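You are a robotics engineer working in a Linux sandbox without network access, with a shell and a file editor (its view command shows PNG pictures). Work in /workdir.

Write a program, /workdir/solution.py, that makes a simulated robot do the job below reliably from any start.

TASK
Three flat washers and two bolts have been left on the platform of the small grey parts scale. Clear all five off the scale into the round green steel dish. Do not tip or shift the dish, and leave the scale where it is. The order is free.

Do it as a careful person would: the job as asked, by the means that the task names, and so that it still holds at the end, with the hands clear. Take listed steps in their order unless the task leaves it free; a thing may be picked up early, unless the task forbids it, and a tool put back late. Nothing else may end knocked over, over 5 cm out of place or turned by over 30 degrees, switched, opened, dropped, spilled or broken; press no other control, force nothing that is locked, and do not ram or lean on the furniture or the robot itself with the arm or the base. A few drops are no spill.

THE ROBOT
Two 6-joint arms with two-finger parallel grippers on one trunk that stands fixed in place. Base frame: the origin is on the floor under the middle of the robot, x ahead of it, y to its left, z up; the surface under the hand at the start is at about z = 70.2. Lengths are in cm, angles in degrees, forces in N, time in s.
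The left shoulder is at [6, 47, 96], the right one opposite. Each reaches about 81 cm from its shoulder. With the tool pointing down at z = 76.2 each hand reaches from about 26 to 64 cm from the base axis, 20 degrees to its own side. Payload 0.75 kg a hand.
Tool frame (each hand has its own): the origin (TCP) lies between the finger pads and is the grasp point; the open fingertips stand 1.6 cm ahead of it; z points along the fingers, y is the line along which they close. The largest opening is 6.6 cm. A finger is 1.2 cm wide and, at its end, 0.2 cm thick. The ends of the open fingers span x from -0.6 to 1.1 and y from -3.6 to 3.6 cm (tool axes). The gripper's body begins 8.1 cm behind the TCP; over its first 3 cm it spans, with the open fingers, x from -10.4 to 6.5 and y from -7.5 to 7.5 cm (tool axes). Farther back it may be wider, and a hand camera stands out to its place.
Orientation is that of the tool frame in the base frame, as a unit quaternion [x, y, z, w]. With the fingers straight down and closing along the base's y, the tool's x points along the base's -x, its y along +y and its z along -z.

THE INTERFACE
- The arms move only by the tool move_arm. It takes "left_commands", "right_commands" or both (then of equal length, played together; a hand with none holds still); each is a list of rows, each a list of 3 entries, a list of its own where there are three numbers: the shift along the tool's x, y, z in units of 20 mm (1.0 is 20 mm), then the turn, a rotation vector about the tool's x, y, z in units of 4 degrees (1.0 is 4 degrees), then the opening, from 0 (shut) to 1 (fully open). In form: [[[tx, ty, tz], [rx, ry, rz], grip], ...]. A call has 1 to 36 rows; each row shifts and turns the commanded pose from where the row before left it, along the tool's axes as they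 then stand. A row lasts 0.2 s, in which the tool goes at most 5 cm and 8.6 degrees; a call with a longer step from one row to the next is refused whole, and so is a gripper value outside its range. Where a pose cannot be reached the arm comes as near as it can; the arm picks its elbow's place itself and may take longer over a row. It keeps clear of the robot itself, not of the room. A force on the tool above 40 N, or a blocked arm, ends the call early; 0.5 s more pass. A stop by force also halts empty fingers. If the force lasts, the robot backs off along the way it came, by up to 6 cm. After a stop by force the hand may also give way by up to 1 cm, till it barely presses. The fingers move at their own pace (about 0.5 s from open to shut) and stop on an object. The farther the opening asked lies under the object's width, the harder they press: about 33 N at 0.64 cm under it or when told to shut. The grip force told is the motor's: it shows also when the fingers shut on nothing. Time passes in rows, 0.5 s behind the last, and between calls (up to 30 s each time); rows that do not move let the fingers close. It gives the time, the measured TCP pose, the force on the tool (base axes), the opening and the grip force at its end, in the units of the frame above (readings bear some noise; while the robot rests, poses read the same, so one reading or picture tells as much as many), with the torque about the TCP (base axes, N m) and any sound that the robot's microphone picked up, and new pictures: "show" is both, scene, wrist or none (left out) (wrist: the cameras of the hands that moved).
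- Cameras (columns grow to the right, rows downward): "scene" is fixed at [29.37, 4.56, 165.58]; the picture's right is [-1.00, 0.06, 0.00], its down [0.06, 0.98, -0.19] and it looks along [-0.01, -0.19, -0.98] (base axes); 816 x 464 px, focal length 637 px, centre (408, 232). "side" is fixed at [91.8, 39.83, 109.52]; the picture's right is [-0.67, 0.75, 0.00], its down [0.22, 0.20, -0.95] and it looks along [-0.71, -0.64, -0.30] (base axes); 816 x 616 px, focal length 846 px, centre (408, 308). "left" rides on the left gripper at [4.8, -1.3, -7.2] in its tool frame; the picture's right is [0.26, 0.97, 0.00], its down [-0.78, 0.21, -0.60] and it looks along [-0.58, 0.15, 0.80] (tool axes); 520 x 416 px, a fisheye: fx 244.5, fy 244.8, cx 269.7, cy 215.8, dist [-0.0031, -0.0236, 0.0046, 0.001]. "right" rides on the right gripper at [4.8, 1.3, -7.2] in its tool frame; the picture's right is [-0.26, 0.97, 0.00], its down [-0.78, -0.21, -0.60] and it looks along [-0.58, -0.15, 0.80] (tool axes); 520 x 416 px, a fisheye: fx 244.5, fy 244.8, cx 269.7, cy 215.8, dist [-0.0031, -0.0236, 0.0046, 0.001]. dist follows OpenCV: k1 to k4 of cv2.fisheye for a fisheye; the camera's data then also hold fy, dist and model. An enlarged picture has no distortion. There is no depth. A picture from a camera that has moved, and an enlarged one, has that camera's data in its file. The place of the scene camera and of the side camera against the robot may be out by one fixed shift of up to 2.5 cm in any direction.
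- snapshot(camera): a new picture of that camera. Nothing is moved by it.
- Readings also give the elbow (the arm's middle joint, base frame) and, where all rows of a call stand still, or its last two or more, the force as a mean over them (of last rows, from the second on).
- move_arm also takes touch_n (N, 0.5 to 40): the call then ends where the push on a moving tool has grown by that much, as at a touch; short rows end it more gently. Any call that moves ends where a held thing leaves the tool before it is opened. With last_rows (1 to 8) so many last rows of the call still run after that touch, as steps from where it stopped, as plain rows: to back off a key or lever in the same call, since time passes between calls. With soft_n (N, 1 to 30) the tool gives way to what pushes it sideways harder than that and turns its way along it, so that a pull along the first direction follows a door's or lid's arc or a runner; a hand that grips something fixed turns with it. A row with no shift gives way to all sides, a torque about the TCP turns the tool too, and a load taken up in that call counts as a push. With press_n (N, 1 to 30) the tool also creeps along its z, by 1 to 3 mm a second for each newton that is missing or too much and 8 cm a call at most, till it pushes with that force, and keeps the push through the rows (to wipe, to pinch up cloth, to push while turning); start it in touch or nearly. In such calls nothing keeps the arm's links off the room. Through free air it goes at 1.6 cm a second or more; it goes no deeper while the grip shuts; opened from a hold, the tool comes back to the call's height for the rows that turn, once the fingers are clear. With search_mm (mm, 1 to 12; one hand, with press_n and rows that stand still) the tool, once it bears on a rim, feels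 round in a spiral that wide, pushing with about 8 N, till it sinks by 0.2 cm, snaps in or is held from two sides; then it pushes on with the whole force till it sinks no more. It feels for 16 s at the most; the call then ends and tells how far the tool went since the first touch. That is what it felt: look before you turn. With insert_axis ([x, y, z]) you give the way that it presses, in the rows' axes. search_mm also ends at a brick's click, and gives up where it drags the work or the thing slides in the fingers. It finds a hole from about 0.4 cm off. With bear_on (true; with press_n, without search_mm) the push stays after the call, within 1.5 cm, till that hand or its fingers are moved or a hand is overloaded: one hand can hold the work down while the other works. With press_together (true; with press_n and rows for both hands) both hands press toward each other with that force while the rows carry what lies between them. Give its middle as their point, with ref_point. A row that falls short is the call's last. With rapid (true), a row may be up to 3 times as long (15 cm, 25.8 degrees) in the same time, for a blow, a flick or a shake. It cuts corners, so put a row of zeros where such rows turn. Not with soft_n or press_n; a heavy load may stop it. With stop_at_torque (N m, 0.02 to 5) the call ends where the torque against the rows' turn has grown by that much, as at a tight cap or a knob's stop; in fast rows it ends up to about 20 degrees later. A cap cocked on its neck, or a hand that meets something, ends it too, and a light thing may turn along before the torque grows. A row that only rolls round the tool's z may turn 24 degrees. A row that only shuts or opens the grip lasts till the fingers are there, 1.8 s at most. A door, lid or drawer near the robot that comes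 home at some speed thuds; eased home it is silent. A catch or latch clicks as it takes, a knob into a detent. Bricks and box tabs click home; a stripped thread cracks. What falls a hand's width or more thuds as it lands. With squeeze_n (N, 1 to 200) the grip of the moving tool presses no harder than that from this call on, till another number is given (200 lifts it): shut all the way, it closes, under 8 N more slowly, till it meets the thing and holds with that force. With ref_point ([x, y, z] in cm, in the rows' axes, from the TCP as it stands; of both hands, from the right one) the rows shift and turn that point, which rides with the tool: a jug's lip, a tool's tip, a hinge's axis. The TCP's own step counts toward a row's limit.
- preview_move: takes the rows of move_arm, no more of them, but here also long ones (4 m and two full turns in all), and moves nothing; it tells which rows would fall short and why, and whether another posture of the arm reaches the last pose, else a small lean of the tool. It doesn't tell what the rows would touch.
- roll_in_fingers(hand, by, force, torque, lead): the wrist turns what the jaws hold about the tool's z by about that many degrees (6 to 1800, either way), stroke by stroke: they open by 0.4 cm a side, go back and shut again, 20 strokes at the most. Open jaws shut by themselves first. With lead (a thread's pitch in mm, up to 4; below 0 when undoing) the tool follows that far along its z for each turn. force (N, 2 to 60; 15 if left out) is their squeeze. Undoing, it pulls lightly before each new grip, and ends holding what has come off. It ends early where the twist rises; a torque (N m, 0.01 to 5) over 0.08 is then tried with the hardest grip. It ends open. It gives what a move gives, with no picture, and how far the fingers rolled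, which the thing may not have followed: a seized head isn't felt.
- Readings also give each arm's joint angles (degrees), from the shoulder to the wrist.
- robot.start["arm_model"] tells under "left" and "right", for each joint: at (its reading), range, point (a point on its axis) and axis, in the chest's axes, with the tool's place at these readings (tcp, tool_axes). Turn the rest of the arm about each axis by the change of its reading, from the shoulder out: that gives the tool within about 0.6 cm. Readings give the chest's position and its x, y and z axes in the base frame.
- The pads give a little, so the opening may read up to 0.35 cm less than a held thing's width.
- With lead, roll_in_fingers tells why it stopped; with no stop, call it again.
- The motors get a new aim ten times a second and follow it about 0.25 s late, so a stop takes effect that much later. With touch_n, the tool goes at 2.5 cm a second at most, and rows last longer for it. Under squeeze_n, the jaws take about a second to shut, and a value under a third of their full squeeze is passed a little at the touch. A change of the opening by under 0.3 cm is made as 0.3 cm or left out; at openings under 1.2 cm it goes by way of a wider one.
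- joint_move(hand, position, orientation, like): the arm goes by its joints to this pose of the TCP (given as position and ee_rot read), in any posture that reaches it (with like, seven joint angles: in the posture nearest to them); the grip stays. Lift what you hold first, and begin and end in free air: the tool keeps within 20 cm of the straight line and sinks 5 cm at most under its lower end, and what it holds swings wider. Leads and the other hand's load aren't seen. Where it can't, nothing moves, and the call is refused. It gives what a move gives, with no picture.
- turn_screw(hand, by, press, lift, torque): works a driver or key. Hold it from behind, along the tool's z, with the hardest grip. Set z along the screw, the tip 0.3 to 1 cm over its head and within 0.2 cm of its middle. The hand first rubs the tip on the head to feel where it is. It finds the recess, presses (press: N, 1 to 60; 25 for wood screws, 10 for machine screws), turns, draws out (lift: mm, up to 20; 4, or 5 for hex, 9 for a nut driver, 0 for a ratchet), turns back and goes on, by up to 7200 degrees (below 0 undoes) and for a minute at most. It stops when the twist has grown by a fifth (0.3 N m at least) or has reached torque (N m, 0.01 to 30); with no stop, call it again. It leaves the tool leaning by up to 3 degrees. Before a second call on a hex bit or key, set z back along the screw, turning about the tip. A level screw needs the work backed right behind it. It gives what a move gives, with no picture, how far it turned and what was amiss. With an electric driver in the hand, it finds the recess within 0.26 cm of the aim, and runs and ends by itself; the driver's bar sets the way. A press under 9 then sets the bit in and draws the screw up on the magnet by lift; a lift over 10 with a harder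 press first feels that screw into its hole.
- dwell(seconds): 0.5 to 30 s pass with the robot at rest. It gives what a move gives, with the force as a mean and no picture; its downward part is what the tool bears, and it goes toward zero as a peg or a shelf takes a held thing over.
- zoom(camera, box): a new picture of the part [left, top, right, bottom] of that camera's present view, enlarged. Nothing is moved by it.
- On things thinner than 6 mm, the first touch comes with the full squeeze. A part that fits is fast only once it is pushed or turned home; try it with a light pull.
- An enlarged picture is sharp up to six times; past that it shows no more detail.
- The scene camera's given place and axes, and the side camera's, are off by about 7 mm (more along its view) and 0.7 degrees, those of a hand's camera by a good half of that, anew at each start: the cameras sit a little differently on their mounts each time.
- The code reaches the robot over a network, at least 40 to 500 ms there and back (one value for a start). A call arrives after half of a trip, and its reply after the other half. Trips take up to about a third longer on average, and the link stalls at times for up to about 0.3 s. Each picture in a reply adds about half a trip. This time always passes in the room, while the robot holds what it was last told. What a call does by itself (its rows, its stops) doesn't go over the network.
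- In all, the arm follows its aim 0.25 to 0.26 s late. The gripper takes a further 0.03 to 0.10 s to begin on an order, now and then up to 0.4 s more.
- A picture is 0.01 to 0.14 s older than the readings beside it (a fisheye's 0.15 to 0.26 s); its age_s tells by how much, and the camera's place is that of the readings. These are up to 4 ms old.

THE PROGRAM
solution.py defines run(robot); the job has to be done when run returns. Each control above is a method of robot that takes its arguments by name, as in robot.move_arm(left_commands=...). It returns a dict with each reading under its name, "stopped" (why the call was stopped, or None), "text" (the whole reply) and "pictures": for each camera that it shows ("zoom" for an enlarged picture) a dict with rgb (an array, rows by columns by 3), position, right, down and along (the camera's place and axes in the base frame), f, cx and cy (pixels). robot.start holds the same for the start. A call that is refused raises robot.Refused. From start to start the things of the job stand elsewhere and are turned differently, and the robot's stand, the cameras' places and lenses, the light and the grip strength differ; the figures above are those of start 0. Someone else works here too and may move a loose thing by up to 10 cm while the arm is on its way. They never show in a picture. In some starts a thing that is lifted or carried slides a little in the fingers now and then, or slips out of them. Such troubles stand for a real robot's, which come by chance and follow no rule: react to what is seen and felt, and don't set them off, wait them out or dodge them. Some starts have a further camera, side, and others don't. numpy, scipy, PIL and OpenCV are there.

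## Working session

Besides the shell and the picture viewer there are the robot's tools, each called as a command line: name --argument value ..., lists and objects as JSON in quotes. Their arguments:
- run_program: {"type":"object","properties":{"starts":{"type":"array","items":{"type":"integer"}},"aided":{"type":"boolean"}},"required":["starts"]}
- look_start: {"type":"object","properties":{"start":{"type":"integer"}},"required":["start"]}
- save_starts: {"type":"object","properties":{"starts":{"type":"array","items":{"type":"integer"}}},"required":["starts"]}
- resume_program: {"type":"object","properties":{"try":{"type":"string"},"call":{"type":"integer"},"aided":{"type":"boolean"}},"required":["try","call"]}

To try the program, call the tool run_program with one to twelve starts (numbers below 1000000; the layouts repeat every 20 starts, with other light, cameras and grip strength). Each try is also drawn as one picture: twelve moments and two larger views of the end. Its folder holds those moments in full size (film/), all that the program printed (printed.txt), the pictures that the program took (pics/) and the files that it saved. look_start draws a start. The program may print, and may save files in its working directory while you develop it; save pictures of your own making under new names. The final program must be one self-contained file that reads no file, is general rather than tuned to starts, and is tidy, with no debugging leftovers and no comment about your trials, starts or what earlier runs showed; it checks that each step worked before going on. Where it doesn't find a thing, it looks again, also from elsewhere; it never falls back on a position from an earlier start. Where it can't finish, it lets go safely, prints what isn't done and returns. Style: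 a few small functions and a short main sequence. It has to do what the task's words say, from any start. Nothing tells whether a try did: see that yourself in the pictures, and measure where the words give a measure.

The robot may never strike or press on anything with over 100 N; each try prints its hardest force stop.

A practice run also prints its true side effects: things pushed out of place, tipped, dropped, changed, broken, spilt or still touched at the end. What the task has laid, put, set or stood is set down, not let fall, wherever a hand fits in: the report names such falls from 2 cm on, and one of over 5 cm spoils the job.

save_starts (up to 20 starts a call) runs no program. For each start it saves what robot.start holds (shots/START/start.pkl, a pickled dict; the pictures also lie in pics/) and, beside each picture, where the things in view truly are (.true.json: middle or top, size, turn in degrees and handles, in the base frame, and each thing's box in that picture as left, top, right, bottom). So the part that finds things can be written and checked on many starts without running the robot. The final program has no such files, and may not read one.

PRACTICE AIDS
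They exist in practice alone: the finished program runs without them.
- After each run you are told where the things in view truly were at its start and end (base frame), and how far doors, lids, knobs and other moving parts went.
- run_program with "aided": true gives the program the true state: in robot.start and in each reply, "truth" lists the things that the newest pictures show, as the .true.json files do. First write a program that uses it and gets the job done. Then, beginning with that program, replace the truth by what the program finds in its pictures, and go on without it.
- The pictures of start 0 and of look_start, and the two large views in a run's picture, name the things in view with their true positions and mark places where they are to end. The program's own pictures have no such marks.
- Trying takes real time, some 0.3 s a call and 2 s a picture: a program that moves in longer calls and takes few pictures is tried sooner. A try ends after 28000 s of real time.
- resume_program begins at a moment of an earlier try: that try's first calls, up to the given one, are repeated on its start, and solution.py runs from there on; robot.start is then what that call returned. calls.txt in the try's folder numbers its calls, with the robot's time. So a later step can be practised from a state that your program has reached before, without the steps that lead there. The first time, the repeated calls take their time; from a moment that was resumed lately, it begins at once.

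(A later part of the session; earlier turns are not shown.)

```bash
cd /workdir/dev; wc -l src/*.py rec.py; cat src/10_head.py src/20_view.py src/30_scene.py
```

```text
   21 src/10_head.py
  107 src/20_view.py
   74 src/30_scene.py
   71 src/40_map.py
  113 src/45_parts.py
  232 src/50_hand.py
  124 src/60_place.py
   99 src/70_plan.py
  130 src/80_main.py
   44 rec.py
 1015 total
"""Clear three washers and two bolts off the parts scale into the green dish.

The scene camera's picture of the bench serves as a map. Hand pictures are matched against its grain, which
tells where a hand truly is. Lengths are in cm, angles in degrees, places in the frame of that map.
"""
import copy
from collections import Counter
from dataclasses import dataclass

import cv2
import numpy as np
from scipy import ndimage, optimize
from scipy.spatial.transform import Rotation

BENCH_Z = 70.2
SCALE_Z, SCALE_HALF, SCALE_CORNER = BENCH_Z + 1.8, np.array([8.4, 10.9]), 2.0
BUTTON = np.array([5.5, -8.6])                    # the tare button, in the scale's own axes
DISH_RADIUS, DISH_FLOOR_Z, DISH_RIM_Z = 6.2, BENCH_Z + 0.4, BENCH_Z + 3.6
UP = np.array([0.0, 0.0, 1.0])


# ---------------------------------------------------------------- pictures

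def unit(angle):
    return np.stack([np.cos(np.radians(angle)), np.sin(np.radians(angle))], -1)


def turned(xy, angle):
    return np.asarray(xy) @ np.array([unit(angle), unit(angle + 90)])


def distance(a, b):
    return np.linalg.norm(a - b, axis=-1)


def angle_between(a, b, period=360):
    return np.abs((a - b + period / 2) % period - period / 2)


def at_height(xy, z):
    xy = np.asarray(xy, float)
    return np.concatenate([xy, np.broadcast_to(z, xy.shape[:-1])[..., None]], -1)


def ring(xy, radius):
    return xy + radius * unit(np.arange(0, 360, 30))


def blur(image, sigma):
    return cv2.GaussianBlur(np.asarray(image, np.float32), (0, 0), sigma)


def correlate(image, kernel):
    return cv2.filter2D(np.asarray(image, np.float32), -1, kernel.astype(np.float32), borderType=cv2.BORDER_CONSTANT)


class Grid:
    """A square of cells on a level plane, res to the cm; rows run along x, columns along y."""

    def __init__(self, centre, half, res):
        steps = np.arange(-round(half * res), round(half * res) + 1) / res
        self.res = res
        self.xy = np.stack(np.meshgrid(centre[0] + steps, centre[1] + steps, indexing="ij"), -1)

    def peak(self, score):
        return self.xy.reshape(-1, 2)[score.argmax()], float(score.max())


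class View:
    """A picture with its camera, pinhole or fisheye."""

    def __init__(self, picture):
        self.rgb = picture["rgb"]
        self.position = np.array(picture["position"], float)
        self.rot = Rotation.from_matrix(np.array([picture["right"], picture["down"], picture["along"]]).T)
        self.focal = np.array([picture["f"], picture.get("fy", picture["f"])])
        self.centre = np.array([picture["cx"], picture["cy"]]) - 0.5
        self.size = np.array(self.rgb.shape[1::-1])
        self.dist = picture.get("dist")

    def placed(self, position, rot):
        view = copy.copy(self)
        view.position, view.rot = position, rot
        return view

    def stretch(self, angle):
        return 1 + sum(k * np.minimum(angle, 1.4) ** (2 * i + 2) for i, k in enumerate(self.dist))

    def project(self, points):
        local = (points - self.position) @ self.rot.as_matrix()
        side, depth = local[..., :2], local[..., 2:]
        if self.dist is None:
            return side / np.maximum(depth, 1e-3) * self.focal + self.centre
        radius = np.linalg.norm(side, axis=-1, keepdims=True) + 1e-9
        angle = np.arctan2(radius, depth)
        return side / radius * angle * self.stretch(angle) * self.focal + self.centre

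    def hit(self, pixels, z):
        """Where the rays of these pixels meet the level plane at height z."""
        side = (pixels - self.centre) / self.focal
        depth = np.ones_like(side[..., :1])
        if self.dist is not None:
            angle = radius = np.linalg.norm(side, axis=-1, keepdims=True) + 1e-9
            for _ in range(8):
                angle = radius / self.stretch(angle)
            side, depth = side / radius * np.sin(angle), np.cos(angle)
        ray = np.concatenate([side, depth], -1) @ self.rot.as_matrix().T
        return self.position[:2] + ray[..., :2] * (z - self.position[2]) / ray[..., 2:]

    def sample(self, xy, z):
        """The colours at an array of places on the level plane at height z; black outside the picture."""
        pixels = self.project(at_height(xy, z)).astype(np.float32)
        return cv2.remap(self.rgb, pixels, None, cv2.INTER_LINEAR).astype(np.float32)

    def box(self, points):
        """The part of the picture that holds these points."""
        pixels = self.project(points)
        low = np.clip(pixels.min(0), 0, self.size - 40)
        high = np.clip(pixels.max(0), low + 40, self.size)
        return [int(v) for v in (*low, *high)]


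def lit(rgb):
    """Which cells show something other than the black robot or the void outside the picture."""
    grey = rgb.mean(-1)
    return grey > 0.42 * np.percentile(grey[grey > 0], 90) if grey.any() else grey > 0


# ---------------------------------------------------------------- the scale and the dish

def plate_distance(local):
    """Signed distance from the edge of the scale's platform, for places in the scale's own axes."""
    over = np.abs(local) - SCALE_HALF + SCALE_CORNER
    return np.linalg.norm(np.maximum(over, 0), axis=-1) + np.minimum(over.max(-1), 0) - SCALE_CORNER


@dataclass
class Scale:
    xy: np.ndarray
    yaw: float

    def distance(self, xy):
        return plate_distance(turned(xy - self.xy, -self.yaw))

    def button(self):
        return self.xy + turned(BUTTON, self.yaw)


def spot_scale(view):
    """The scale, roughly: a plate of its size that is greyer than the bench around it."""
    grid, patch = Grid((45, 0), 45, 2), Grid((0, 0), 16, 2)
    rgb = view.sample(grid.xy, SCALE_Z)
    seen = lit(rgb)
    cool = np.log((rgb[..., 2] + 8) / (rgb[..., 0] + 8))
    cool = np.clip((cool - np.median(cool[seen])) / 0.05 - 1, -1, 1) * seen
    found = []
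    for yaw in range(0, 180, 4):
        beyond = plate_distance(turned(patch.xy, -yaw))
        inside, around = beyond < 0, (beyond > 0.3) & (beyond < 3)
        xy, score = grid.peak(correlate(cool, inside / inside.sum() - around / around.sum()))
        found.append((score, yaw, xy))
    score, yaw, xy = max(found, key=lambda item: item[0])
    note('spot_scale', score)
    return Scale(xy, yaw) if score > 0.7 else None


def fit_scale(view, scale):
    """The scale fitted to its edges, and how much larger it looks than it is."""
    sides = [(normal, along) for normal in (0, 90, 180, 270) for along in np.linspace(-1, 1, 25)]
    normals = unit(np.array([normal for normal, _ in sides]))
    rim = np.array([unit(n) * SCALE_HALF + along * unit(n + 90) * (SCALE_HALF - SCALE_CORNER) for n, along in sides])
    fit = np.array([*scale.xy, scale.yaw, 1.0])
    for reach, tolerance in ((1.2, 0.2), (0.5, 0.05)):
        offsets = np.arange(-reach, reach, 0.03)
        lines = fit[:2] + turned(rim[:, None] * fit[3] + normals[:, None] * offsets[:, None], fit[2])
        rgb = np.log(view.sample(lines, SCALE_Z - 0.1) + 8)
        step = np.linalg.norm(ndimage.gaussian_filter(rgb, (0.7, 2, 0), order=(0, 1, 0)), axis=-1)
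        edge = lines[np.arange(len(lines)), step.argmax(1)]
        fit = optimize.least_squares(lambda x: plate_distance(turned(edge - x[:2], -x[2]) / x[3]), fit,
                                     loss="cauchy", f_scale=tolerance, x_scale=[1, 1, 5, 0.1]).x
    ends = [Scale(fit[:2], fit[2]), Scale(fit[:2], fit[2] + 180)]
    disc = Grid((0, 0), 0.6, 10).xy
    return min(ends, key=lambda end: np.median(view.sample(end.button() + disc, SCALE_Z))), fit[3]


def spot_dish(view):
    """The middle of the dish: a round patch that is green at the height of the bench and of the rim alike."""
    grid = Grid((40, 0), 45, 5)
    green, other = True, False
    for z in (BENCH_Z, DISH_RIM_Z):
        rgb = view.sample(grid.xy, z)
        seen = lit(rgb)
        tint = blur(np.log(rgb + 8) @ [-0.75, 1, -0.25], 0.7)
        here = (tint > np.median(tint[seen]) + 0.1) & rgb.any(-1)
        green, other = green & here, other | (seen & ~here)
    radius = np.linalg.norm(Grid((0, 0), 8, 5).xy, axis=-1) - DISH_RADIUS
    template = -np.sign(radius) * (np.abs(radius) < 1.5)
    xy, score = grid.peak(correlate(1.0 * green - other, template / np.abs(template).sum()))
    note('spot_dish', score, xy)
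    return xy if score > 0.3 else None
```

```bash
cd /workdir/dev; cat src/40_map.py src/45_parts.py src/50_hand.py
```

```text
# ---------------------------------------------------------------- the map of the bench

def grain(view, grid):
    """The bench's fine pattern seen from straight above, and where it is in view."""
    fine = np.mean([view.sample(grid.xy + 0.35 / grid.res * unit(a), BENCH_Z) for a in (45, 135, 225, 315)], 0)
    shade = np.log(fine.mean(-1) + 8)
    return blur(shade, 0.15 * grid.res) - blur(shade, 0.8 * grid.res), lit(fine)


def summit(score):
    """The place of the highest score to a fraction of a cell, or None if it lies on the border."""
    row, col = np.unravel_index(score.argmax(), score.shape)
    if not (0 < row < len(score) - 1 and 0 < col < len(score) - 1):
        return None
    lines = np.array([score[row - 1:row + 2, col], score[row, col - 1:col + 2]])
    return np.array([row, col]) + lines @ [-1, 0, 1] / (lines @ [-2, 4, -2] + 1e-9)


class BenchMap:
    """The bench's grain as the scene camera saw it."""

    PATCH = 12

    def __init__(self, view):
        self.grid = Grid((42, 0), 42, 6)
        self.grain, self.bare = grain(view, self.grid)

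    def leave_out(self, scale, dish):
        self.bare &= scale.distance(self.grid.xy) > 1.2
        self.bare &= distance(self.grid.xy, dish) > DISH_RADIUS + 1.5

    def match(self, view, reach):
        """Patches of the bench: where this view puts them and where the map has them."""
        pattern, seen = grain(view, self.grid)
        steep = distance(self.grid.xy, view.position[:2]) < 2.4 * (view.position[2] - BENCH_Z)
        half, search = self.PATCH, round(reach * self.grid.res)
        usable = ndimage.minimum_filter(seen & steep & self.bare, 2 * half + 3)
        wide, pairs = half + search, []
        for row in range(wide, len(pattern) - wide, half):
            for col in np.arange(wide, len(pattern) - wide, half):
                if not usable[row, col]:
                    continue
                score = cv2.matchTemplate(self.grain[row - wide:row + wide + 1, col - wide:col + wide + 1],
                                          pattern[row - half:row + half + 1, col - half:col + half + 1],
                                          cv2.TM_CCOEFF_NORMED)
                best = summit(score)
                if best is not None and score.max() > 0.45:
                    pairs.append(self.grid.xy[row, col] + [(0, 0), (best - search) / self.grid.res])
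        return np.array(pairs).reshape(-1, 2, 2).swapaxes(0, 1)

    def locate(self, guess, doubt):
        """The view with its camera's true pose, or None; doubt is how far off the guess may be, in cm."""
        def moved(x):
            return guess.placed(guess.position + x[:3], Rotation.from_rotvec(x[3:], degrees=True) * guess.rot)

        fit, spread = np.zeros(6), doubt * np.array([0.5, 0.5, 0.5, 1, 1, 1])
        for reach in (1.5 * doubt + 1, 1.0, 0.6):
            apparent, true = self.match(moved(fit), reach)
            if len(true) < 20:
                note('locate few', reach, len(true))
                return None
            pixels = moved(fit).project(at_height(apparent, BENCH_Z))
            fit[:2] += np.median(true - apparent, 0)
            fit = optimize.least_squares(
                lambda x: np.r_[(moved(x).hit(pixels, BENCH_Z) - true).ravel() * 7 / reach, x / spread],
                fit, loss="cauchy").x
        good = distance(moved(fit).hit(pixels, BENCH_Z), true) < 0.15
        note('locate', len(good), good.sum(), fit)
        return moved(fit) if good.sum() >= 20 and good.mean() > 0.6 else None


# ---------------------------------------------------------------- washers and bolts

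WASHER_RADII, WASHER_HEIGHT = (1.2, 0.65), 0.25
SHANK_RADIUS, SHANK_LENGTH, HEAD_RADIUS, HEAD_LENGTH, BOLT_AXIS_HEIGHT = 0.5, 5.0, 0.92, 0.75, 0.7
WASHER_LEAST, BOLT_LEAST = 0.42, 0.40              # the scores from which a match counts


@dataclass(eq=False)
class Part:
    kind: str
    xy: np.ndarray                                # a washer's middle, or the middle of a bolt's shank
    z: float                                      # of what it lies on
    score: float
    yaw: float = 0.0                              # from a bolt's head to its point

    def discs(self):
        """The part as upright discs: middle, radius and height."""
        if self.kind == "washer":
            return [(self.xy, WASHER_RADII[0], WASHER_HEIGHT)]
        shank = [(self.xy + along * unit(self.yaw), SHANK_RADIUS, 1.3) for along in np.linspace(-2, 2, 6)]
        return shank + [(self.xy - 2.6 * unit(self.yaw), HEAD_RADIUS, 1.8)]

    def outline(self):
        return at_height(np.concatenate([ring(xy, radius)[::3] for xy, radius, _ in self.discs()]), self.z)


def slope(shade, sigma):
    down, across = [ndimage.gaussian_filter(shade, sigma, order=order) for order in ((1, 0), (0, 1))]
    return down + 1j * across


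def edge_field(shade, sigma, floor, strictness=1):
    """Which way sharp edges run, as complex numbers of doubled angle; all well over floor count alike.

    At a strictness of 3 single edges drop out too, and only fine ripples such as a thread are left.
    """
    fine = slope(shade, sigma)
    way = np.exp(1j * np.angle(fine))
    sharp = np.maximum(np.abs(fine) - strictness * np.abs((slope(shade, 3 * sigma) / way).real), 0)
    return way ** 2 * sharp ** 2 / (sharp ** 2 + floor ** 2)


def picture_edges(view, grid, z, sigma, floor, strictness=1):
    grey = view.sample(grid.xy, z).mean(-1)
    usable = ndimage.minimum_filter(grey > 0.25 * np.median(grey[grey > 0] if grey.any() else 1), grid.res // 3)
    return edge_field(np.log(grey + 8), sigma, floor, strictness) * usable


def agreement(field, template):
    """How well the edges around each cell follow the template's, from -1 to 1."""
    return (correlate(field.real, template.real) + correlate(field.imag, template.imag)) / np.abs(template).sum()


def peaks(score, least, apart):
    return list(zip(*np.nonzero((score == ndimage.maximum_filter(score, 2 * apart + 1)) & (score > least))))


def washers_in(view, centre, z, half):
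    grid = Grid(centre, half, 20)
    field = picture_edges(view, grid, z + WASHER_HEIGHT, 1.0, 0.006)
    patch = Grid((0, 0), 1.5, grid.res).xy @ [1, 1j]
    circles = [np.exp(2j * np.angle(patch) - ((np.abs(patch) - radius) / 0.05) ** 2) for radius in WASHER_RADII]
    score = np.minimum(*[agreement(field, circle) for circle in circles])
    return [Part("washer", grid.xy[cell], z, score[cell]) for cell in peaks(score, WASHER_LEAST, grid.res)]


def bolt_edges(yaw, slant, res):
    """The edges of a lying bolt: flank, flank, head and point. Its picture shifts by slant per cm of height."""
    patch = Grid((0, 0), 5, res).xy
    ends = -SHANK_LENGTH / 2 + np.array([SHANK_LENGTH, 0, -HEAD_LENGTH])
    mask = np.zeros(patch.shape[:2], np.uint8)
    for radius, span in ((SHANK_RADIUS, ends[:2]), (HEAD_RADIUS, ends[1:])):
        points = np.array([turned((x, side), yaw) + up * slant for x in span for side, up in ring(0, radius)])
        cells = np.round((points[:, ::-1] * res + len(mask) // 2) * 16).astype(np.int32)
        cv2.fillConvexPoly(mask, cv2.convexHull(cells), 1, shift=4)
    along, across = np.moveaxis(turned(patch, -yaw), -1, 0)
    shank = np.abs(along - 0.3) < 2
    zones = [shank & (across > 0), shank & (across < 0), along < -1.7, along > 2.3]
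    edges = edge_field(mask.astype(float), 1.0, 0.1) * np.array(zones)
    return edges / np.abs(edges).sum((1, 2), keepdims=True)


def thread_ripples(yaw, res):
    """Ripples across a bolt's shank, and none beside it."""
    along, across = np.abs(np.moveaxis(turned(Grid((0, 0), 3.5, res).xy, -yaw), -1, 0))
    shank = np.maximum(1 - (across / 0.3) ** 2, 0) * (along < SHANK_LENGTH / 2)
    beside = (along < 3.2) & (across < 1.1) & ((across > SHANK_RADIUS) | (along > SHANK_LENGTH / 2))
    return np.exp(2j * np.radians(yaw)) * (shank / shank.sum() - beside / beside.sum())


def bolts_in(view, centre, z, half, scale):
    grid, height = Grid(centre, half, 10), z + BOLT_AXIS_HEIGHT
    outline = picture_edges(view, Grid(centre, half, 20), height, 1.6, 0.004)[::2, ::2]
    outline *= np.abs(scale.distance(view.hit(view.project(at_height(grid.xy, height)), SCALE_Z)) - 0.1) > 0.4
    ripples = ndimage.gaussian_filter(picture_edges(view, Grid(centre, half, 40), height, 0.7, 0.01, 3), 2)[::4, ::4]
    slant = (centre - view.position[:2]) / (view.position[2] - height)
    yaws, weights = np.arange(0, 360, 4), np.array([0.25, 0.25, 0.35, 0.15])
    templates = [bolt_edges(yaw, slant, grid.res) for yaw in yaws]
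    threads = [agreement(ripples, thread_ripples(yaw, grid.res)) for yaw in yaws[yaws < 180]]
    scores = np.array([agreement(outline, np.tensordot(weights, edges, 1)) for edges in templates])
    scores += 2 * np.maximum(threads * 2, 0)
    padded, bolts = np.pad(outline, 5 * grid.res), []
    for row, col in peaks(scores.max(0), BOLT_LEAST, 12):
        best = scores[:, row, col].argmax()
        around = padded[row:row + 10 * grid.res + 1, col:col + 10 * grid.res + 1]
        left, right = (templates[best][:2] * around.conj()).real.sum((1, 2))
        score = scores[best, row, col] - 0.15 * abs(left - right)
        if score > BOLT_LEAST:
            bolts.append(Part("bolt", grid.xy[row, col], z, score, yaws[best]))
            bolts[-1].thread = (threads * 2)[best][row, col]
    return bolts


# ---------------------------------------------------------------- the cameras and the hands

TIP = np.array([0.4, 0.0, 1.6])                   # between the ends of the fingers, in the tool's axes
WRIST = np.array([0.0, 0.0, -20.0])
TIP_HALF_WIDTH, FULL_OPENING, ARM_LENGTH = 0.5, 6.6, 60.6
CARRY_Z = DISH_RIM_Z + 1.1                        # of the lowest point of a carried part
HOVER_Z = SCALE_Z + 20


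def posture(heading, lean, roll=0.0):
    """The tool pointing down, its tip swung out by lean along heading and to the side by roll."""
    heading, lean, roll = np.broadcast_arrays(heading, lean, roll)
    return Rotation.from_euler("ZXY", np.stack([heading, roll, 180 - lean], -1), degrees=True)


def fingers(opening):
    """Points on the tapering fingers, from the tip, in the tool's axes."""
    return np.array([(across * (TIP_HALF_WIDTH + 0.35 * up), side * (opening / 2 + out * (0.2 + 0.38 * up)), -up)
                     for up in np.arange(0, 4.5, 0.75) for across in (-1, 0, 1) for side in (-1, 1) for out in (0, 1)])


def finger_corner(view, guess):
    """The inner near corner of a fingertip, in a view that is placed in the tool's axes; None if unclear."""
    grid, patch = Grid(guess, 1.8, 50), Grid((0, 0), 0.7, 50)
    back, out = -patch.xy[..., 0], patch.xy[..., 1] * np.sign(guess[1])
    finger = (out >= 0) & (back >= 0.38 * np.maximum(out - 0.15, 0))
    shade = np.log(view.sample(grid.xy, 0).mean(-1) + 8)
    score = cv2.matchTemplate(shade - blur(shade, 5), blur(finger, 5) - blur(finger, 1), cv2.TM_CCOEFF_NORMED)
    best = summit(score)
    return None if best is None or score.max() < 0.55 else guess + (best - len(score) // 2) / grid.res


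class Camera:
    """Takes pictures and gives them the pose that the camera is known to have."""

    def __init__(self, robot, name):
        self.robot, self.name = robot, name
        self.frame = View(robot.start["pictures"][name])

    def view(self, picture):
        view = View(picture)
        return view.placed(self.frame.position, view.rot)

    def box(self, points):
        return self.frame.box(points)

    def snapshot(self):
        return self.view(self.robot.snapshot(camera=self.name)["pictures"][self.name])

    def zoom(self, points):
        return self.view(self.robot.zoom(camera=self.name, box=self.box(points))["pictures"]["zoom"])


class Hand(Camera):
    """One arm. Its tip and rot are the true pose: the readings, corrected by what its camera saw last."""

    def __init__(self, robot, name):
        super().__init__(robot, name)
        self.shoulder = np.array(robot.start["chest position"]) + robot.start["arm_model"][name]["point"][1]
        self.shift, self.twist, self.doubt = np.zeros(3), Rotation.identity(), 3.0
        self.take(robot.start)
        self.aim, self.opening, self.parked = (self.read_tip, self.read_rot), FULL_OPENING, False
        self.mount_rot = self.read_rot.inv() * self.frame.rot
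        self.mount = self.read_rot.inv().apply(self.frame.position - self.read_tip)
        self.lens = self.mount                    # where the camera truly sits, from the tip

    def take(self, reply):
        self.read_rot = Rotation.from_quat(reply[f"{self.name}_ee_rot"])
        self.read_tip = np.array(reply[f"{self.name}_position"]) + self.read_rot.apply(TIP)
        self.width = reply[f"{self.name}_grip_width"]

    @property
    def tip(self):
        return self.read_tip + self.shift

    @property
    def rot(self):
        return self.twist * self.read_rot

    def view(self, picture):
        view = View(picture)
        read_rot = view.rot * self.mount_rot.inv()
        tip = view.position - read_rot.apply(self.mount) + self.shift
        return view.placed(tip + (self.twist * read_rot).apply(self.lens), self.twist * view.rot)

    def box(self, points):
        return self.frame.placed(self.tip + self.rot.apply(self.lens), self.rot * self.mount_rot).box(points)

    def find_itself(self, bench):
        """Match a picture against the map and, if that works, correct the pose by it."""
        def tip_of(view):
            return view.position - (view.rot * self.mount_rot.inv()).apply(self.lens)

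        if self.lens is self.mount and self.opening > 2:
            self.find_fingertips()
        guess = self.snapshot()
        true = bench.locate(guess, self.doubt)
        keep('self', true or guess)
        if true is not None:
            self.shift = self.shift + tip_of(true) - tip_of(guess)
            self.twist = true.rot * guess.rot.inv() * self.twist
            self.doubt = 1.0
            note('found itself', self.name, self.shift, self.twist.as_rotvec(degrees=True))

    def find_fingertips(self):
        """Measure where the camera sits against the fingertips' near corners, if both are seen."""
        corners = np.array([[TIP_HALF_WIDTH, side * self.width / 2] for side in (-1, 1)])
        around = at_height(np.concatenate([ring(corner, 2.0) for corner in corners]), 0)
        view = self.zoom(self.tip + self.rot.apply(around)).placed(self.mount, self.mount_rot)
        keep('fingers', view, corners)
        seen = [finger_corner(view, corner) for corner in corners]
        note('fingertips', self.name, seen)
        if seen[0] is not None and seen[1] is not None and abs(seen[1][0] - seen[0][0]) < 0.15:
            shrink = self.width / distance(*seen)
            self.lens = at_height(corners.mean(0), 0) + shrink * (self.mount - at_height(np.mean(seen, 0), 0))
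            note('lens', self.lens - self.mount)

    def bearing(self, xy):
        way = xy - self.shoulder[:2]
        return np.degrees(np.arctan2(way[1], way[0]))

    def reaches(self, tip, rot):
        """Whether the arm gets there short of full stretch and of the shoulder's lower stop."""
        wrist = tip - self.shift + (self.twist.inv() * rot).apply(WRIST - TIP) - self.shoulder
        span = np.linalg.norm(wrist, axis=-1)
        upper_arm = np.degrees(np.arccos(np.minimum(span / ARM_LENGTH, 1)) + np.arcsin(wrist[..., 2] / span))
        return (span < ARM_LENGTH - 1.5) & (upper_arm > 12.5)

    def can_take(self, tip, rot):
        rows = self.rows(tip - self.shift, self.twist.inv() * rot, 1)
        note('preview', self.robot.preview_move(**{f"{self.name}_commands": rows})["text"][:170])
        return "fall short" not in self.robot.preview_move(**{f"{self.name}_commands": rows})["text"]

    def rows(self, tip, rot, count):
        """Rows that take the commanded pose straight to this one."""
        start, start_rot = self.aim
        turn = (start_rot.inv() * rot).as_rotvec(degrees=True)
        share = np.linspace(0, 1, count + 1)[:, None]
        rots = start_rot * Rotation.from_rotvec(share * turn, degrees=True)
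        steps = rots[:-1].inv().apply(np.diff(start + share * (tip - start) - rots.apply(TIP), axis=0))
        return [[(step / 2).tolist(), (turn / count / 4).tolist(), self.opening / FULL_OPENING] for step in steps]

    def play(self, tip, rot, pace=1.0, rest=1):
        """Command a pose as the readings have it, at pace cm a row. False if it stopped or fell short."""
        turn = np.degrees((self.aim[1].inv() * rot).magnitude())
        rows = self.rows(tip, rot, int(max(distance(tip, self.aim[0]) / pace, turn / min(3 * pace, 7))) + 1)
        rows += [[[0, 0, 0], [0, 0, 0], self.opening / FULL_OPENING]] * rest
        self.parked = False
        for first in range(0, len(rows), 36):
            reply = self.robot.move_arm(**{f"{self.name}_commands": rows[first:first + 36]})
            self.take(reply)
            if reply["stopped"] or "out of reach" in reply["text"]:
                note('STOPPED', reply["stopped"], [l for l in reply["text"].split('\n') if 'reach' in l], self.tip)
                self.aim = self.read_tip, self.read_rot
                return False
        self.aim = tip, rot
        note('play', self.name[0], 'tip', self.tip, 'lag', self.read_tip - tip, 'w', self.width, 'Fz', reply[f"{self.name}_force"][2])
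        return True

    def go(self, tip, rot, pace=3.0):
        """Head for a true pose; friction leaves the tool up to some 2 cm behind."""
        return self.play(tip - self.shift, self.twist.inv() * rot, pace)

    def nudge(self, tip, rot):
        """Move the command by as much as the tool still lies from a true pose."""
        turn = self.twist.inv() * rot * self.read_rot.inv()
        return self.play(self.aim[0] + tip - self.tip, turn * self.aim[1])

    def grip(self, opening):
        self.opening = opening
        return self.play(*self.aim, rest=5)

    def touch_down(self, tip, rot):
        """Lower the fingertips onto the surface that this pose lies on. True if they met it there."""
        moving = self.nudge(tip, rot)
        while moving and self.tip[2] > tip[2] - 1:
            height = self.tip[2]
            moving = self.play(self.aim[0] - 0.4 * UP, self.aim[1])
            if moving and height - self.tip[2] < 0.1 and self.tip[2] < tip[2] + 0.7:
                note('touch', self.tip - tip, (self.rot * rot.inv()).as_rotvec(degrees=True))
                self.shift[2] += tip[2] - self.tip[2]
                return True
            moving = moving and self.aim[0][2] > self.read_tip[2] - 1.6
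        return False

    def lift(self, load):
        """Raise the load, given as points in the tool's axes, to the carrying height. True once it is there."""
        for _ in range(5):
            short = CARRY_Z - self.tip[2] - self.rot.apply(load)[:, 2].min()
            if short < 0.45:
                return True
            if not self.play(self.aim[0] + max(short, 0.8) * UP, self.aim[1]):
                break
        return False

    def carry(self, load, xy, rot):
        """Take the load over a place at the carrying height, in short legs that make up for the arm's sag."""
        if not self.lift(load):
            return False
        start, start_rot = self.tip[:2], self.rot
        turn = (start_rot.inv() * rot).as_rotvec(degrees=True)
        legs = int(max(distance(xy, start) / 3.5, np.linalg.norm(turn) / 12)) + 1
        for leg in range(1, legs + 1):
            now = start_rot * Rotation.from_rotvec(min(1.3 * leg / legs, 1) * turn, degrees=True)
            sag = self.aim[0][2] - self.read_tip[2]
            if leg == 1 and sag > 1.5:
                sag -= 0.7                        # part of the lag from lifting goes as the arm sets off
            z = CARRY_Z + sag - now.apply(load)[:, 2].min()
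            if not (self.go(at_height(start + leg / legs * (xy - start), z), now, 1.5) and self.lift(load)):
                return False
            note('   low point', (self.tip + self.rot.apply(load))[:, 2].min(), held())
        return True

    def rise(self):
        """Go straight up, clear of the scale and the dish."""
        if self.tip[2] < DISH_RIM_Z + 5:
            self.go(at_height(self.tip[:2], DISH_RIM_Z + 9), self.rot, 2.0)

    def withdraw(self):
        """Go up and back towards the shoulder, clear of everything on the bench."""
        self.rise()
        if self.tip[2] < HOVER_Z - 3:
            self.go(at_height(self.tip[:2] - 8 * unit(self.bearing(self.tip[:2])), HOVER_Z + 2), self.rot)

    def park(self):
        """Get out of the scene camera's way."""
        if not self.parked:
            self.withdraw()
            self.opening = FULL_OPENING
            self.parked = self.go(self.shoulder + [25, 0, 3], posture(0, 0))
```

```bash
cd /workdir/dev; cat src/60_place.py src/70_plan.py src/80_main.py rec.py; cat lib.py ed.py
```

```text
# ---------------------------------------------------------------- the workplace

WANTED = {"washer": 3, "bolt": 2}
BENCH_MIDDLE = np.array([40.0, 0.0])


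class Workplace:
    """The hands, and what has been seen of the bench so far."""

    def __init__(self, robot):
        self.scene, self.hands = Camera(robot, "scene"), [Hand(robot, "left"), Hand(robot, "right")]
        self.scale = self.dish = None
        self.in_dish, self.delivered, self.tries = [], Counter(), []
        self.park_hands()
        size = self.find_scale(self.scene)
        if size is not None:
            position = self.scene.frame.position
            position[2] = SCALE_Z + (position[2] - SCALE_Z) / size
        self.bench = BenchMap(self.scene.snapshot())

    def park_hands(self, but=None):
        for hand in self.hands:
            if hand is not but:
                hand.park()

    def hover(self, hand, xy, z):
        """Bring a hand high over a place, with its camera looking down on it."""
        self.park_hands(but=hand)
        hand.withdraw()
        rots = posture(hand.bearing(xy), np.arange(15, 46))
        axes = rots.apply(UP)
        tips = at_height(xy, z) + axes * (HOVER_Z - z) / axes[:, 2:]
        least_lean = hand.reaches(tips, rots).argmax()
        hand.opening = 5.0
        hand.go(tips[least_lean], rots[least_lean])
        hand.find_itself(self.bench)

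    def eyes(self, xy, z):
        """One camera after the other, each with a clear view of this place."""
        self.park_hands()
        yield self.scene
        for hand in sorted(self.hands, key=lambda hand: distance(hand.shoulder[:2], xy)):
            self.hover(hand, xy, z)
            yield hand

    def find_scale(self, camera):
        """Note where the scale stands. Gives how much larger it looks than it is, or None if it isn't seen."""
        scale = spot_scale(camera.snapshot())
        if scale is not None:
            scale, size = fit_scale(camera.zoom(at_height(ring(scale.xy, 15), SCALE_Z)), scale)
            note('scale', scale, size)
            if abs(size - 1) < 0.08:
                self.scale = scale
                return size
        return None

    def find_dish(self, camera):
        dish = spot_dish(camera.snapshot())
        if dish is not None:
            self.dish = dish
        return dish is not None

    def find_scale_and_dish(self):
        found = (any(self.find_scale(camera) for camera in self.eyes(BENCH_MIDDLE, SCALE_Z))
                 and any(self.find_dish(camera) for camera in self.eyes(BENCH_MIDDLE, BENCH_Z)))
        if found:
            self.bench.leave_out(self.scale, self.dish)
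        return found

    def floor_at(self, xy):
        if distance(xy, self.dish) < DISH_RADIUS:
            return DISH_FLOOR_Z
        return SCALE_Z if self.scale.distance(xy) < 0 else BENCH_Z

    def parts_seen(self, camera, xy, z, half):
        """The parts that lie around a place, at its height."""
        view = camera.zoom(at_height(ring(xy, half), z))
        parts = washers_in(view, xy, z, half) + bolts_in(view, xy, z, half, self.scale)
        keep('parts', view, xy, z, half, (self.scale.xy, self.scale.yaw), [part.__dict__ for part in parts], truth(self))
        note('seen by', camera.name, told(self, parts))
        return [part for part in parts if self.floor_at(part.xy) == z]

    def look_into_dish(self, camera):
        seen = self.parts_seen(camera, self.dish, DISH_FLOOR_Z, DISH_RADIUS + 1)
        self.in_dish += seen
        self.delivered |= Counter(part.kind for part in seen if part.score > 0.55)
        note('DELIVERED', dict(self.delivered))

    def missing(self):
        return Counter(WANTED) - self.delivered

    def search(self):
        """What one look after the other shows of parts outside the dish: on the scale, then on the bench."""
        for camera in self.eyes(self.scale.xy, SCALE_Z):
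            yield self.parts_seen(camera, self.scale.xy, SCALE_Z, 14)
            if camera is not self.scene and not self.missing():
                return
        for camera in self.eyes(self.dish, DISH_FLOOR_Z):
            self.look_into_dish(camera)
            if not self.missing():
                return
        spots = [(self.dish + self.scale.xy) / 2, self.dish, *ring(self.scale.xy, 13)[::2]]
        for cameras in zip_lazily([self.eyes(spot, BENCH_Z) for spot in spots], spots):
            camera, spot = cameras
            yield [part for part in self.parts_seen(camera, spot, BENCH_Z, 13) if part.kind in self.missing()]

    def tries_at(self, part):
        return [(hand, rot) for xy, hand, rot in self.tries if distance(xy, part.xy) < 1.5]

    def relief(self, xy, floor, parts, skirt):
        """The height of what stands at these places, with a sloping skirt around everything."""
        things = [(np.abs(distance(xy, self.dish) - DISH_RADIUS + 0.15) - 0.4, DISH_RIM_Z + 0.3),
                  (self.scale.distance(xy), SCALE_Z), (distance(xy, self.scale.button()) - 1, SCALE_Z + 0.4)]
        things += [(distance(xy, middle) - radius, part.z + height)
                   for part in parts for middle, radius, height in part.discs()]
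        return floor + np.max([np.clip(1 - gap / skirt, 0, 1) * max(top - floor, 0) for gap, top in things], 0)


def zip_lazily(sources, spots):
    for _ in range(3):
        for source, spot in zip(sources, spots):
            yield next(source), spot


# ---------------------------------------------------------------- choosing poses

OPENINGS = {"washer": 3.6, "bolt": 2.5}
HELD_WIDTHS = {"washer": (2.0, 2.7), "bolt": (0.55, 1.25)}
RELEASE_GAP = 0.8
GRIPPER_BODY = np.array([(x, side * y, -10) for x, y in ((-10.8, 3), (-3, 7.5), (2.5, 7.5), (6, 2)) for side in (-1, 1)])
ROBOT_FRONT_X = 21.0                              # the gripper's body keeps ahead of this


@dataclass
class Plan:
    hand: Hand
    tip: np.ndarray
    rot: Rotation
    cost: float


def all_postures(*angles):
    heading, lean, roll = [a.ravel() for a in np.meshgrid(*angles)]
    return heading, lean, roll, posture(heading, lean, roll)


def swept(rots, points):
    """Points of the tool as seen from its tip in base axes, for each of many postures."""
    return np.swapaxes(rots.as_matrix() @ points.T, -1, -2)


def lowest_tip(place, xy, offsets, floor, parts, skirt):
    """How far down the tip can come at xy before one of these points meets something."""
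    return (place.relief(xy[:, None] + offsets[..., :2], floor, parts, skirt) - offsets[..., 2]).max(-1)


def cheapest(hand, tips, rots, cost):
    """The cheapest of these poses that the arm can take, or None."""
    too_near = np.maximum(ROBOT_FRONT_X - tips[:, 0] - swept(rots, GRIPPER_BODY)[..., 0].min(-1), 0)
    cost = np.where(hand.reaches(tips, rots), cost + 15 * too_near, np.inf)
    for _ in range(8):
        best = cost.argmin()
        if np.isinf(cost[best]):
            break
        if hand.can_take(tips[best], rots[best]):
            note('plan', hand.name, tips[best], angles(rots[best]), cost[best], 'near', too_near[best])
            return Plan(hand, tips[best], rots[best], cost[best])
        cost[(rots * rots[best].inv()).magnitude() < np.radians(10)] = np.inf
    return None


def washer_seat(rot):
    """The slope of the fingers' ends, and how far from their lower corner a washer's middle belongs."""
    rise = -rot.apply([1, 0, 0])[..., 2]
    return rise, np.minimum(TIP_HALF_WIDTH, 0.07 / np.maximum(np.abs(rise), 1e-3))


def grasp_tip(part, rot):
    """Where the tip has to be for the open fingers to stand on either side of the part."""
    z = part.z - swept(rot, fingers(OPENINGS[part.kind]))[..., 2].min(-1)
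    rise, seat = washer_seat(rot)
    ahead = np.sign(rise) * (TIP_HALF_WIDTH - seat) * (part.kind == "washer")
    return at_height(part.xy - ahead[..., None] * rot.apply([1, 0, 0])[..., :2], z)


def plan_grasp(place, hand, part, others):
    """The most upright grasp that is in reach, clear of everything and unlike those that failed."""
    bearing = hand.bearing(part.xy)
    if part.kind == "washer":
        heading, lean, roll, rots = all_postures(bearing + np.arange(-100, 101, 10), np.arange(-20, 42, 2), [0])
        cost = np.zeros(len(rots))
    else:
        headings = part.yaw + np.array([-12, 0, 12, 168, 180, 192])
        heading, lean, roll, rots = all_postures(headings, np.arange(-20, 42, 2), np.arange(-20, 21, 5))
        cost = angle_between(heading, part.yaw, 180) + 1.5 * np.abs(roll)
    cost = cost + np.abs(lean) + 0.1 * angle_between(heading, bearing)
    cost[angle_between(heading, bearing) > 110] = np.inf
    for tried, rot in place.tries_at(part):
        cost += 20 * (tried is hand and (rots * rot.inv()).magnitude() < np.radians(25))
    tips, offsets = grasp_tip(part, rots), swept(rots, fingers(OPENINGS[part.kind]))
    cost += 100 * (lowest_tip(place, tips[:, :2], offsets, part.z, others, 1.0) - tips[:, 2])
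    cost[lowest_tip(place, tips[:, :2], offsets, part.z, [], 0.3) > tips[:, 2] + 0.1] = np.inf
    return cheapest(hand, tips, rots, cost)


def plan_release(place, hand, load):
    """A pose that sets the load down about level on a free part of the dish's floor, clear of its wall."""
    heading, lean, roll, rots = all_postures(hand.bearing(place.dish) + np.arange(-75, 76, 15),
                                             np.arange(-16, 41, 8), np.arange(-24, 25, 8))
    offsets = swept(rots, np.concatenate([load, fingers(hand.width + RELEASE_GAP)]))
    hang = -offsets[..., 2].min(-1)
    below_rim = offsets[..., 2] + hang[:, None] < DISH_RIM_Z - DISH_FLOOR_Z
    awkward = 25 * hang + 0.1 * np.degrees((rots * hand.rot.inv()).magnitude())
    tips, costs = [], []
    for spot in np.concatenate([[(0, 0)], ring(0, 1.0)[::2], ring(0, 1.8)]):
        xy = np.tile(place.dish + spot, (len(rots), 1))
        z = lowest_tip(place, xy, offsets, DISH_FLOOR_Z, place.in_dish, 0.5)
        to_wall = DISH_RADIUS - (np.linalg.norm(spot + offsets[..., :2], axis=-1) * below_rim).max(-1)
        tips.append(at_height(xy, z + 0.6))
        costs.append(awkward + 40 * (z - DISH_FLOOR_Z - hang) + 100 * np.maximum(1.6 - to_wall, 0) - np.hypot(*spot))
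    return cheapest(hand, np.concatenate(tips), Rotation.concatenate([rots] * len(tips)), np.concatenate(costs))


# ---------------------------------------------------------------- the job

def next_part(place):
    """The part to fetch next, washers first, and the others in sight; None when no look shows one."""
    for parts in place.search():
        fresh = [part for part in parts if len(place.tries_at(part)) < 4]
        if fresh:
            part = min(fresh, key=lambda part: (len(place.tries_at(part)), part.kind == "bolt", -part.score))
            return part, [other for other in parts if other is not part]
    return None, []


def look_again(place, hand, part, half=5.0):
    """The part as the hand sees it now, or None if it isn't there, and its neighbours."""
    seen = place.parts_seen(hand, part.xy, part.z, half)
    same = [other for other in seen if other.kind == part.kind and distance(other.xy, part.xy) < 1.5
            and angle_between(other.yaw, part.yaw, 180) < 15]
    found = max(same, key=lambda other: other.score, default=None)
    return found, [other for other in seen if other is not found]


def close_in(place, hand, part, rot):
    """Stand the open fingers on either side of the part, looking on the way. Gives the part, or None."""
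    hand.opening = OPENINGS[part.kind]
    if not hand.go(grasp_tip(part, rot) + 8 * UP, rot):
        return None
    hand.find_itself(place.bench)
    part = look_again(place, hand, part)[0] or part
    if not hand.go(grasp_tip(part, rot) + 3.5 * UP, rot):
        return None
    part = look_again(place, hand, part)[0]
    if part is None or not hand.nudge(grasp_tip(part, rot) + UP, rot):
        return None
    if part.kind == "washer":
        part = look_again(place, hand, part, 3.0)[0]
    if part is None or not hand.touch_down(grasp_tip(part, rot), rot):
        return None
    return look_again(place, hand, part, 3.0)[0] if part.kind == "washer" else part


def well_seated(hand, part):
    """Whether the fingers, as they stand, would close on the part's middle."""
    along, across, _ = np.abs(hand.rot.inv().apply(grasp_tip(part, hand.rot) - hand.tip))
    note('SEAT', hand.rot.inv().apply(grasp_tip(part, hand.rot) - hand.tip), washer_seat(hand.rot)[1])
    return part.kind == "bolt" or (along < 0.05 + 0.55 * washer_seat(hand.rot)[1] and across < 0.45)


def holds(hand, part):
    narrowest, widest = HELD_WIDTHS[part.kind]
    return hand.opening == 0 and narrowest < hand.width < widest


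def grasp(place, part, others):
    """Close a hand on the part. Gives the hand and the part as it was last seen, or None if that failed."""
    note('==== GRASP', told(place, [part]))
    plans = [plan for hand in place.hands if (plan := plan_grasp(place, hand, part, others))]
    plan = min(plans, key=lambda plan: plan.cost, default=None)
    if plan:
        place.hover(plan.hand, part.xy, part.z)
        seen, neighbours = look_again(place, plan.hand, part, 9.0)
        plan = plan_grasp(place, plan.hand, seen or part, others + neighbours)
    place.tries.append((part.xy, plan and plan.hand, plan.rot if plan else posture(0, 0)))
    for _ in range(3 if plan else 0):
        part = close_in(place, plan.hand, seen or part, plan.rot)
        if part is None:
            break
        seen = part
        if well_seated(plan.hand, part):
            if plan.hand.grip(0) and holds(plan.hand, part):
                return plan.hand, part
            plan.hand.grip(OPENINGS[part.kind])
            break
    return None


def release(hand, tip, rot):
    """Lower the load to this pose, let go and rise. True if the hand got there still holding it."""
    arrived = hand.go(tip + 1.0 * UP, rot, 1.0) and hand.nudge(tip, rot) and hand.width > 0.5
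    note('RELEASE', hand.tip - tip, held())
    hand.grip(max(hand.width + RELEASE_GAP, 1.5))
    hand.rise()
    hand.grip(FULL_OPENING)
    return arrived


def over_dish(place, hand, part, load):
    """Carry the load over the dish and see that the dish is there. Gives the pose for the release, or None."""
    for _ in range(3):
        plan, expected = plan_release(place, hand, load), place.dish
        if plan is None or not hand.carry(load, plan.tip[:2], plan.rot) or not holds(hand, part):
            break
        hand.find_itself(place.bench)
        if place.find_dish(hand):
            if distance(place.dish, expected) < 1:
                return plan.tip + at_height(place.dish - expected, 0), plan.rot
        elif not place.find_dish(place.scene):
            break
    return None


def deliver(place, hand, part):
    """Take the held part into the dish; if that can't be done, put it back where it lay."""
    tip, rot = hand.tip, hand.rot
    load = rot.inv().apply(part.outline() - tip)
    pose = over_dish(place, hand, part, load)
    if pose:
        arrived = release(hand, *pose)
        if arrived and place.find_dish(hand) and place.floor_at(pose[0][:2]) == DISH_FLOOR_Z:
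            place.delivered[part.kind] += 1
        place.look_into_dish(hand)
    elif holds(hand, part):
        hand.carry(load, tip[:2], rot)
        release(hand, tip + 0.3 * UP, rot)


def run(robot):
    place = Workplace(robot)
    for _ in range(24):
        if not place.find_scale_and_dish():
            print("The scale or the dish could not be found.")
            break
        part, others = next_part(place)
        if part is None:
            break
        held_part = grasp(place, part, others)
        if held_part:
            deliver(place, *held_part)
    place.park_hands()
    for kind, count in place.missing().items():
        print(f"Not done: {count} of the {WANTED[kind]} {kind}s not seen in the dish.")
import pickle, time, traceback
class Rec:
    def __init__(s,robot):
        s._r=robot; s.start=robot.start; s.Refused=robot.Refused; s.L=[('start',{},robot.start,'')]; s.tag=''; s.last=robot.start; s.T=robot.start.get('truth',[])
    def __getattr__(s,name):
        def f(**k):
            o=getattr(s._r,name)(**k); s.L.append((name,k,o,s.tag)); s.last=o
            if o.get('truth'): s.T=o['truth']
            return o
        return f
REC=None; NOTES=[]; VIEWS=[]
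np.set_printoptions(precision=2,suppress=True,linewidth=200)
def note(*a):
    NOTES.append(f'[{len(REC.L)-1}] '+' '.join(f'{x:.2f}' if isinstance(x,(float,np.floating)) else str(x) for x in a))
def keep(tag,view,*more):
    d=dict(view.__dict__); d['rgb']=cv2.imencode('.jpg',d['rgb'],[cv2.IMWRITE_JPEG_QUALITY,97])[1]
    VIEWS.append((tag,len(REC.L)-1,d,more))
def angles(rot):
    h,r,l=rot.as_euler('ZXY',degrees=True); return np.round([h,(180-l+180)%360-180,r])
def truth(place):
    S=[t for t in REC.start.get('truth',[]) if t['name']=='parts scale']
    if not S: return []
    S=S[0]; dy=(place.scale.yaw-S['yaw']+90)%180-90
    return [(t['name'],place.scale.xy+turned(np.array(t['centre'][:2])-S['centre'][:2],dy),t['foot_top_z'][0],t.get('yaw',0)+dy) for t in REC.T if t['name'] in('washer','bolt','washer dish')]
def told(place,parts):
    T=truth(place); out=[]
    for p in parts:
        d=[np.linalg.norm(p.xy-t[1]) for t in T if t[0]==p.kind]
        out.append(f"{p.kind[0]}{p.xy}{'' if p.kind=='washer' else p.yaw} s{p.score:.2f}"+('' if not T else ' FALSE' if min(d+[9])>1.5 else ''))
    return ' | '.join(out)
def held():
    return ''
_run=run
def run(robot):
    global REC
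    REC=Rec(robot); t0=time.time()
    try: _run(REC)
    except Exception: note(traceback.format_exc()); raise
    finally:
        note('real time',time.time()-t0,'cpu',time.process_time())
        open('notes.txt','w').write('\n'.join(NOTES)+'\n')
        for n,k,o,t in REC.L:
            if n!='start' and 'pictures' in o: o['pictures']={c:{a:b for a,b in p.items() if a!='rgb'} for c,p in o['pictures'].items()}
        pickle.dump((REC.L,VIEWS),open('log.pkl','wb'))
import glob,os,sys,pickle,json
D=os.path.dirname(os.path.abspath(__file__))
NOTES=[]
def note(*a): NOTES.append(a)
def keep(*a): pass
for f in sorted(glob.glob(D+'/src/*.py')): exec(compile(open(f).read(),f,'exec'))
from mont import mont
np.set_printoptions(precision=2,suppress=True,linewidth=200)
def bgr(x): return np.ascontiguousarray(np.clip(x,0,255).astype(np.uint8)[...,::-1])
def load(run):
    L,V=pickle.load(open(run+'/log.pkl','rb')); out=[]
    for tag,i,d,more in V:
        v=View.__new__(View); v.__dict__.update(d); v.rgb=v.rgb if v.rgb.ndim==3 else cv2.imdecode(v.rgb,1); out.append((tag,i,v,more))
    return L,out
def lab(im,t): cv2.putText(im,str(t),(4,16),0,0.55,(0,0,255),1,cv2.LINE_AA); return im
def sub(p,*pairs):
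    p='/workdir/dev/src/'+p; s=open(p).read()
    for a,b in zip(pairs[::2],pairs[1::2]):
        assert s.count(a)==1,(p,a,s.count(a)); s=s.replace(a,b)
    open(p,'w').write(s)
def between(p,a,b,new):
    p='/workdir/dev/src/'+p; s=open(p).read(); i=s.index(a); j=s.index(b,i+1) if b else len(s); open(p,'w').write(s[:i]+new+s[j:])
```

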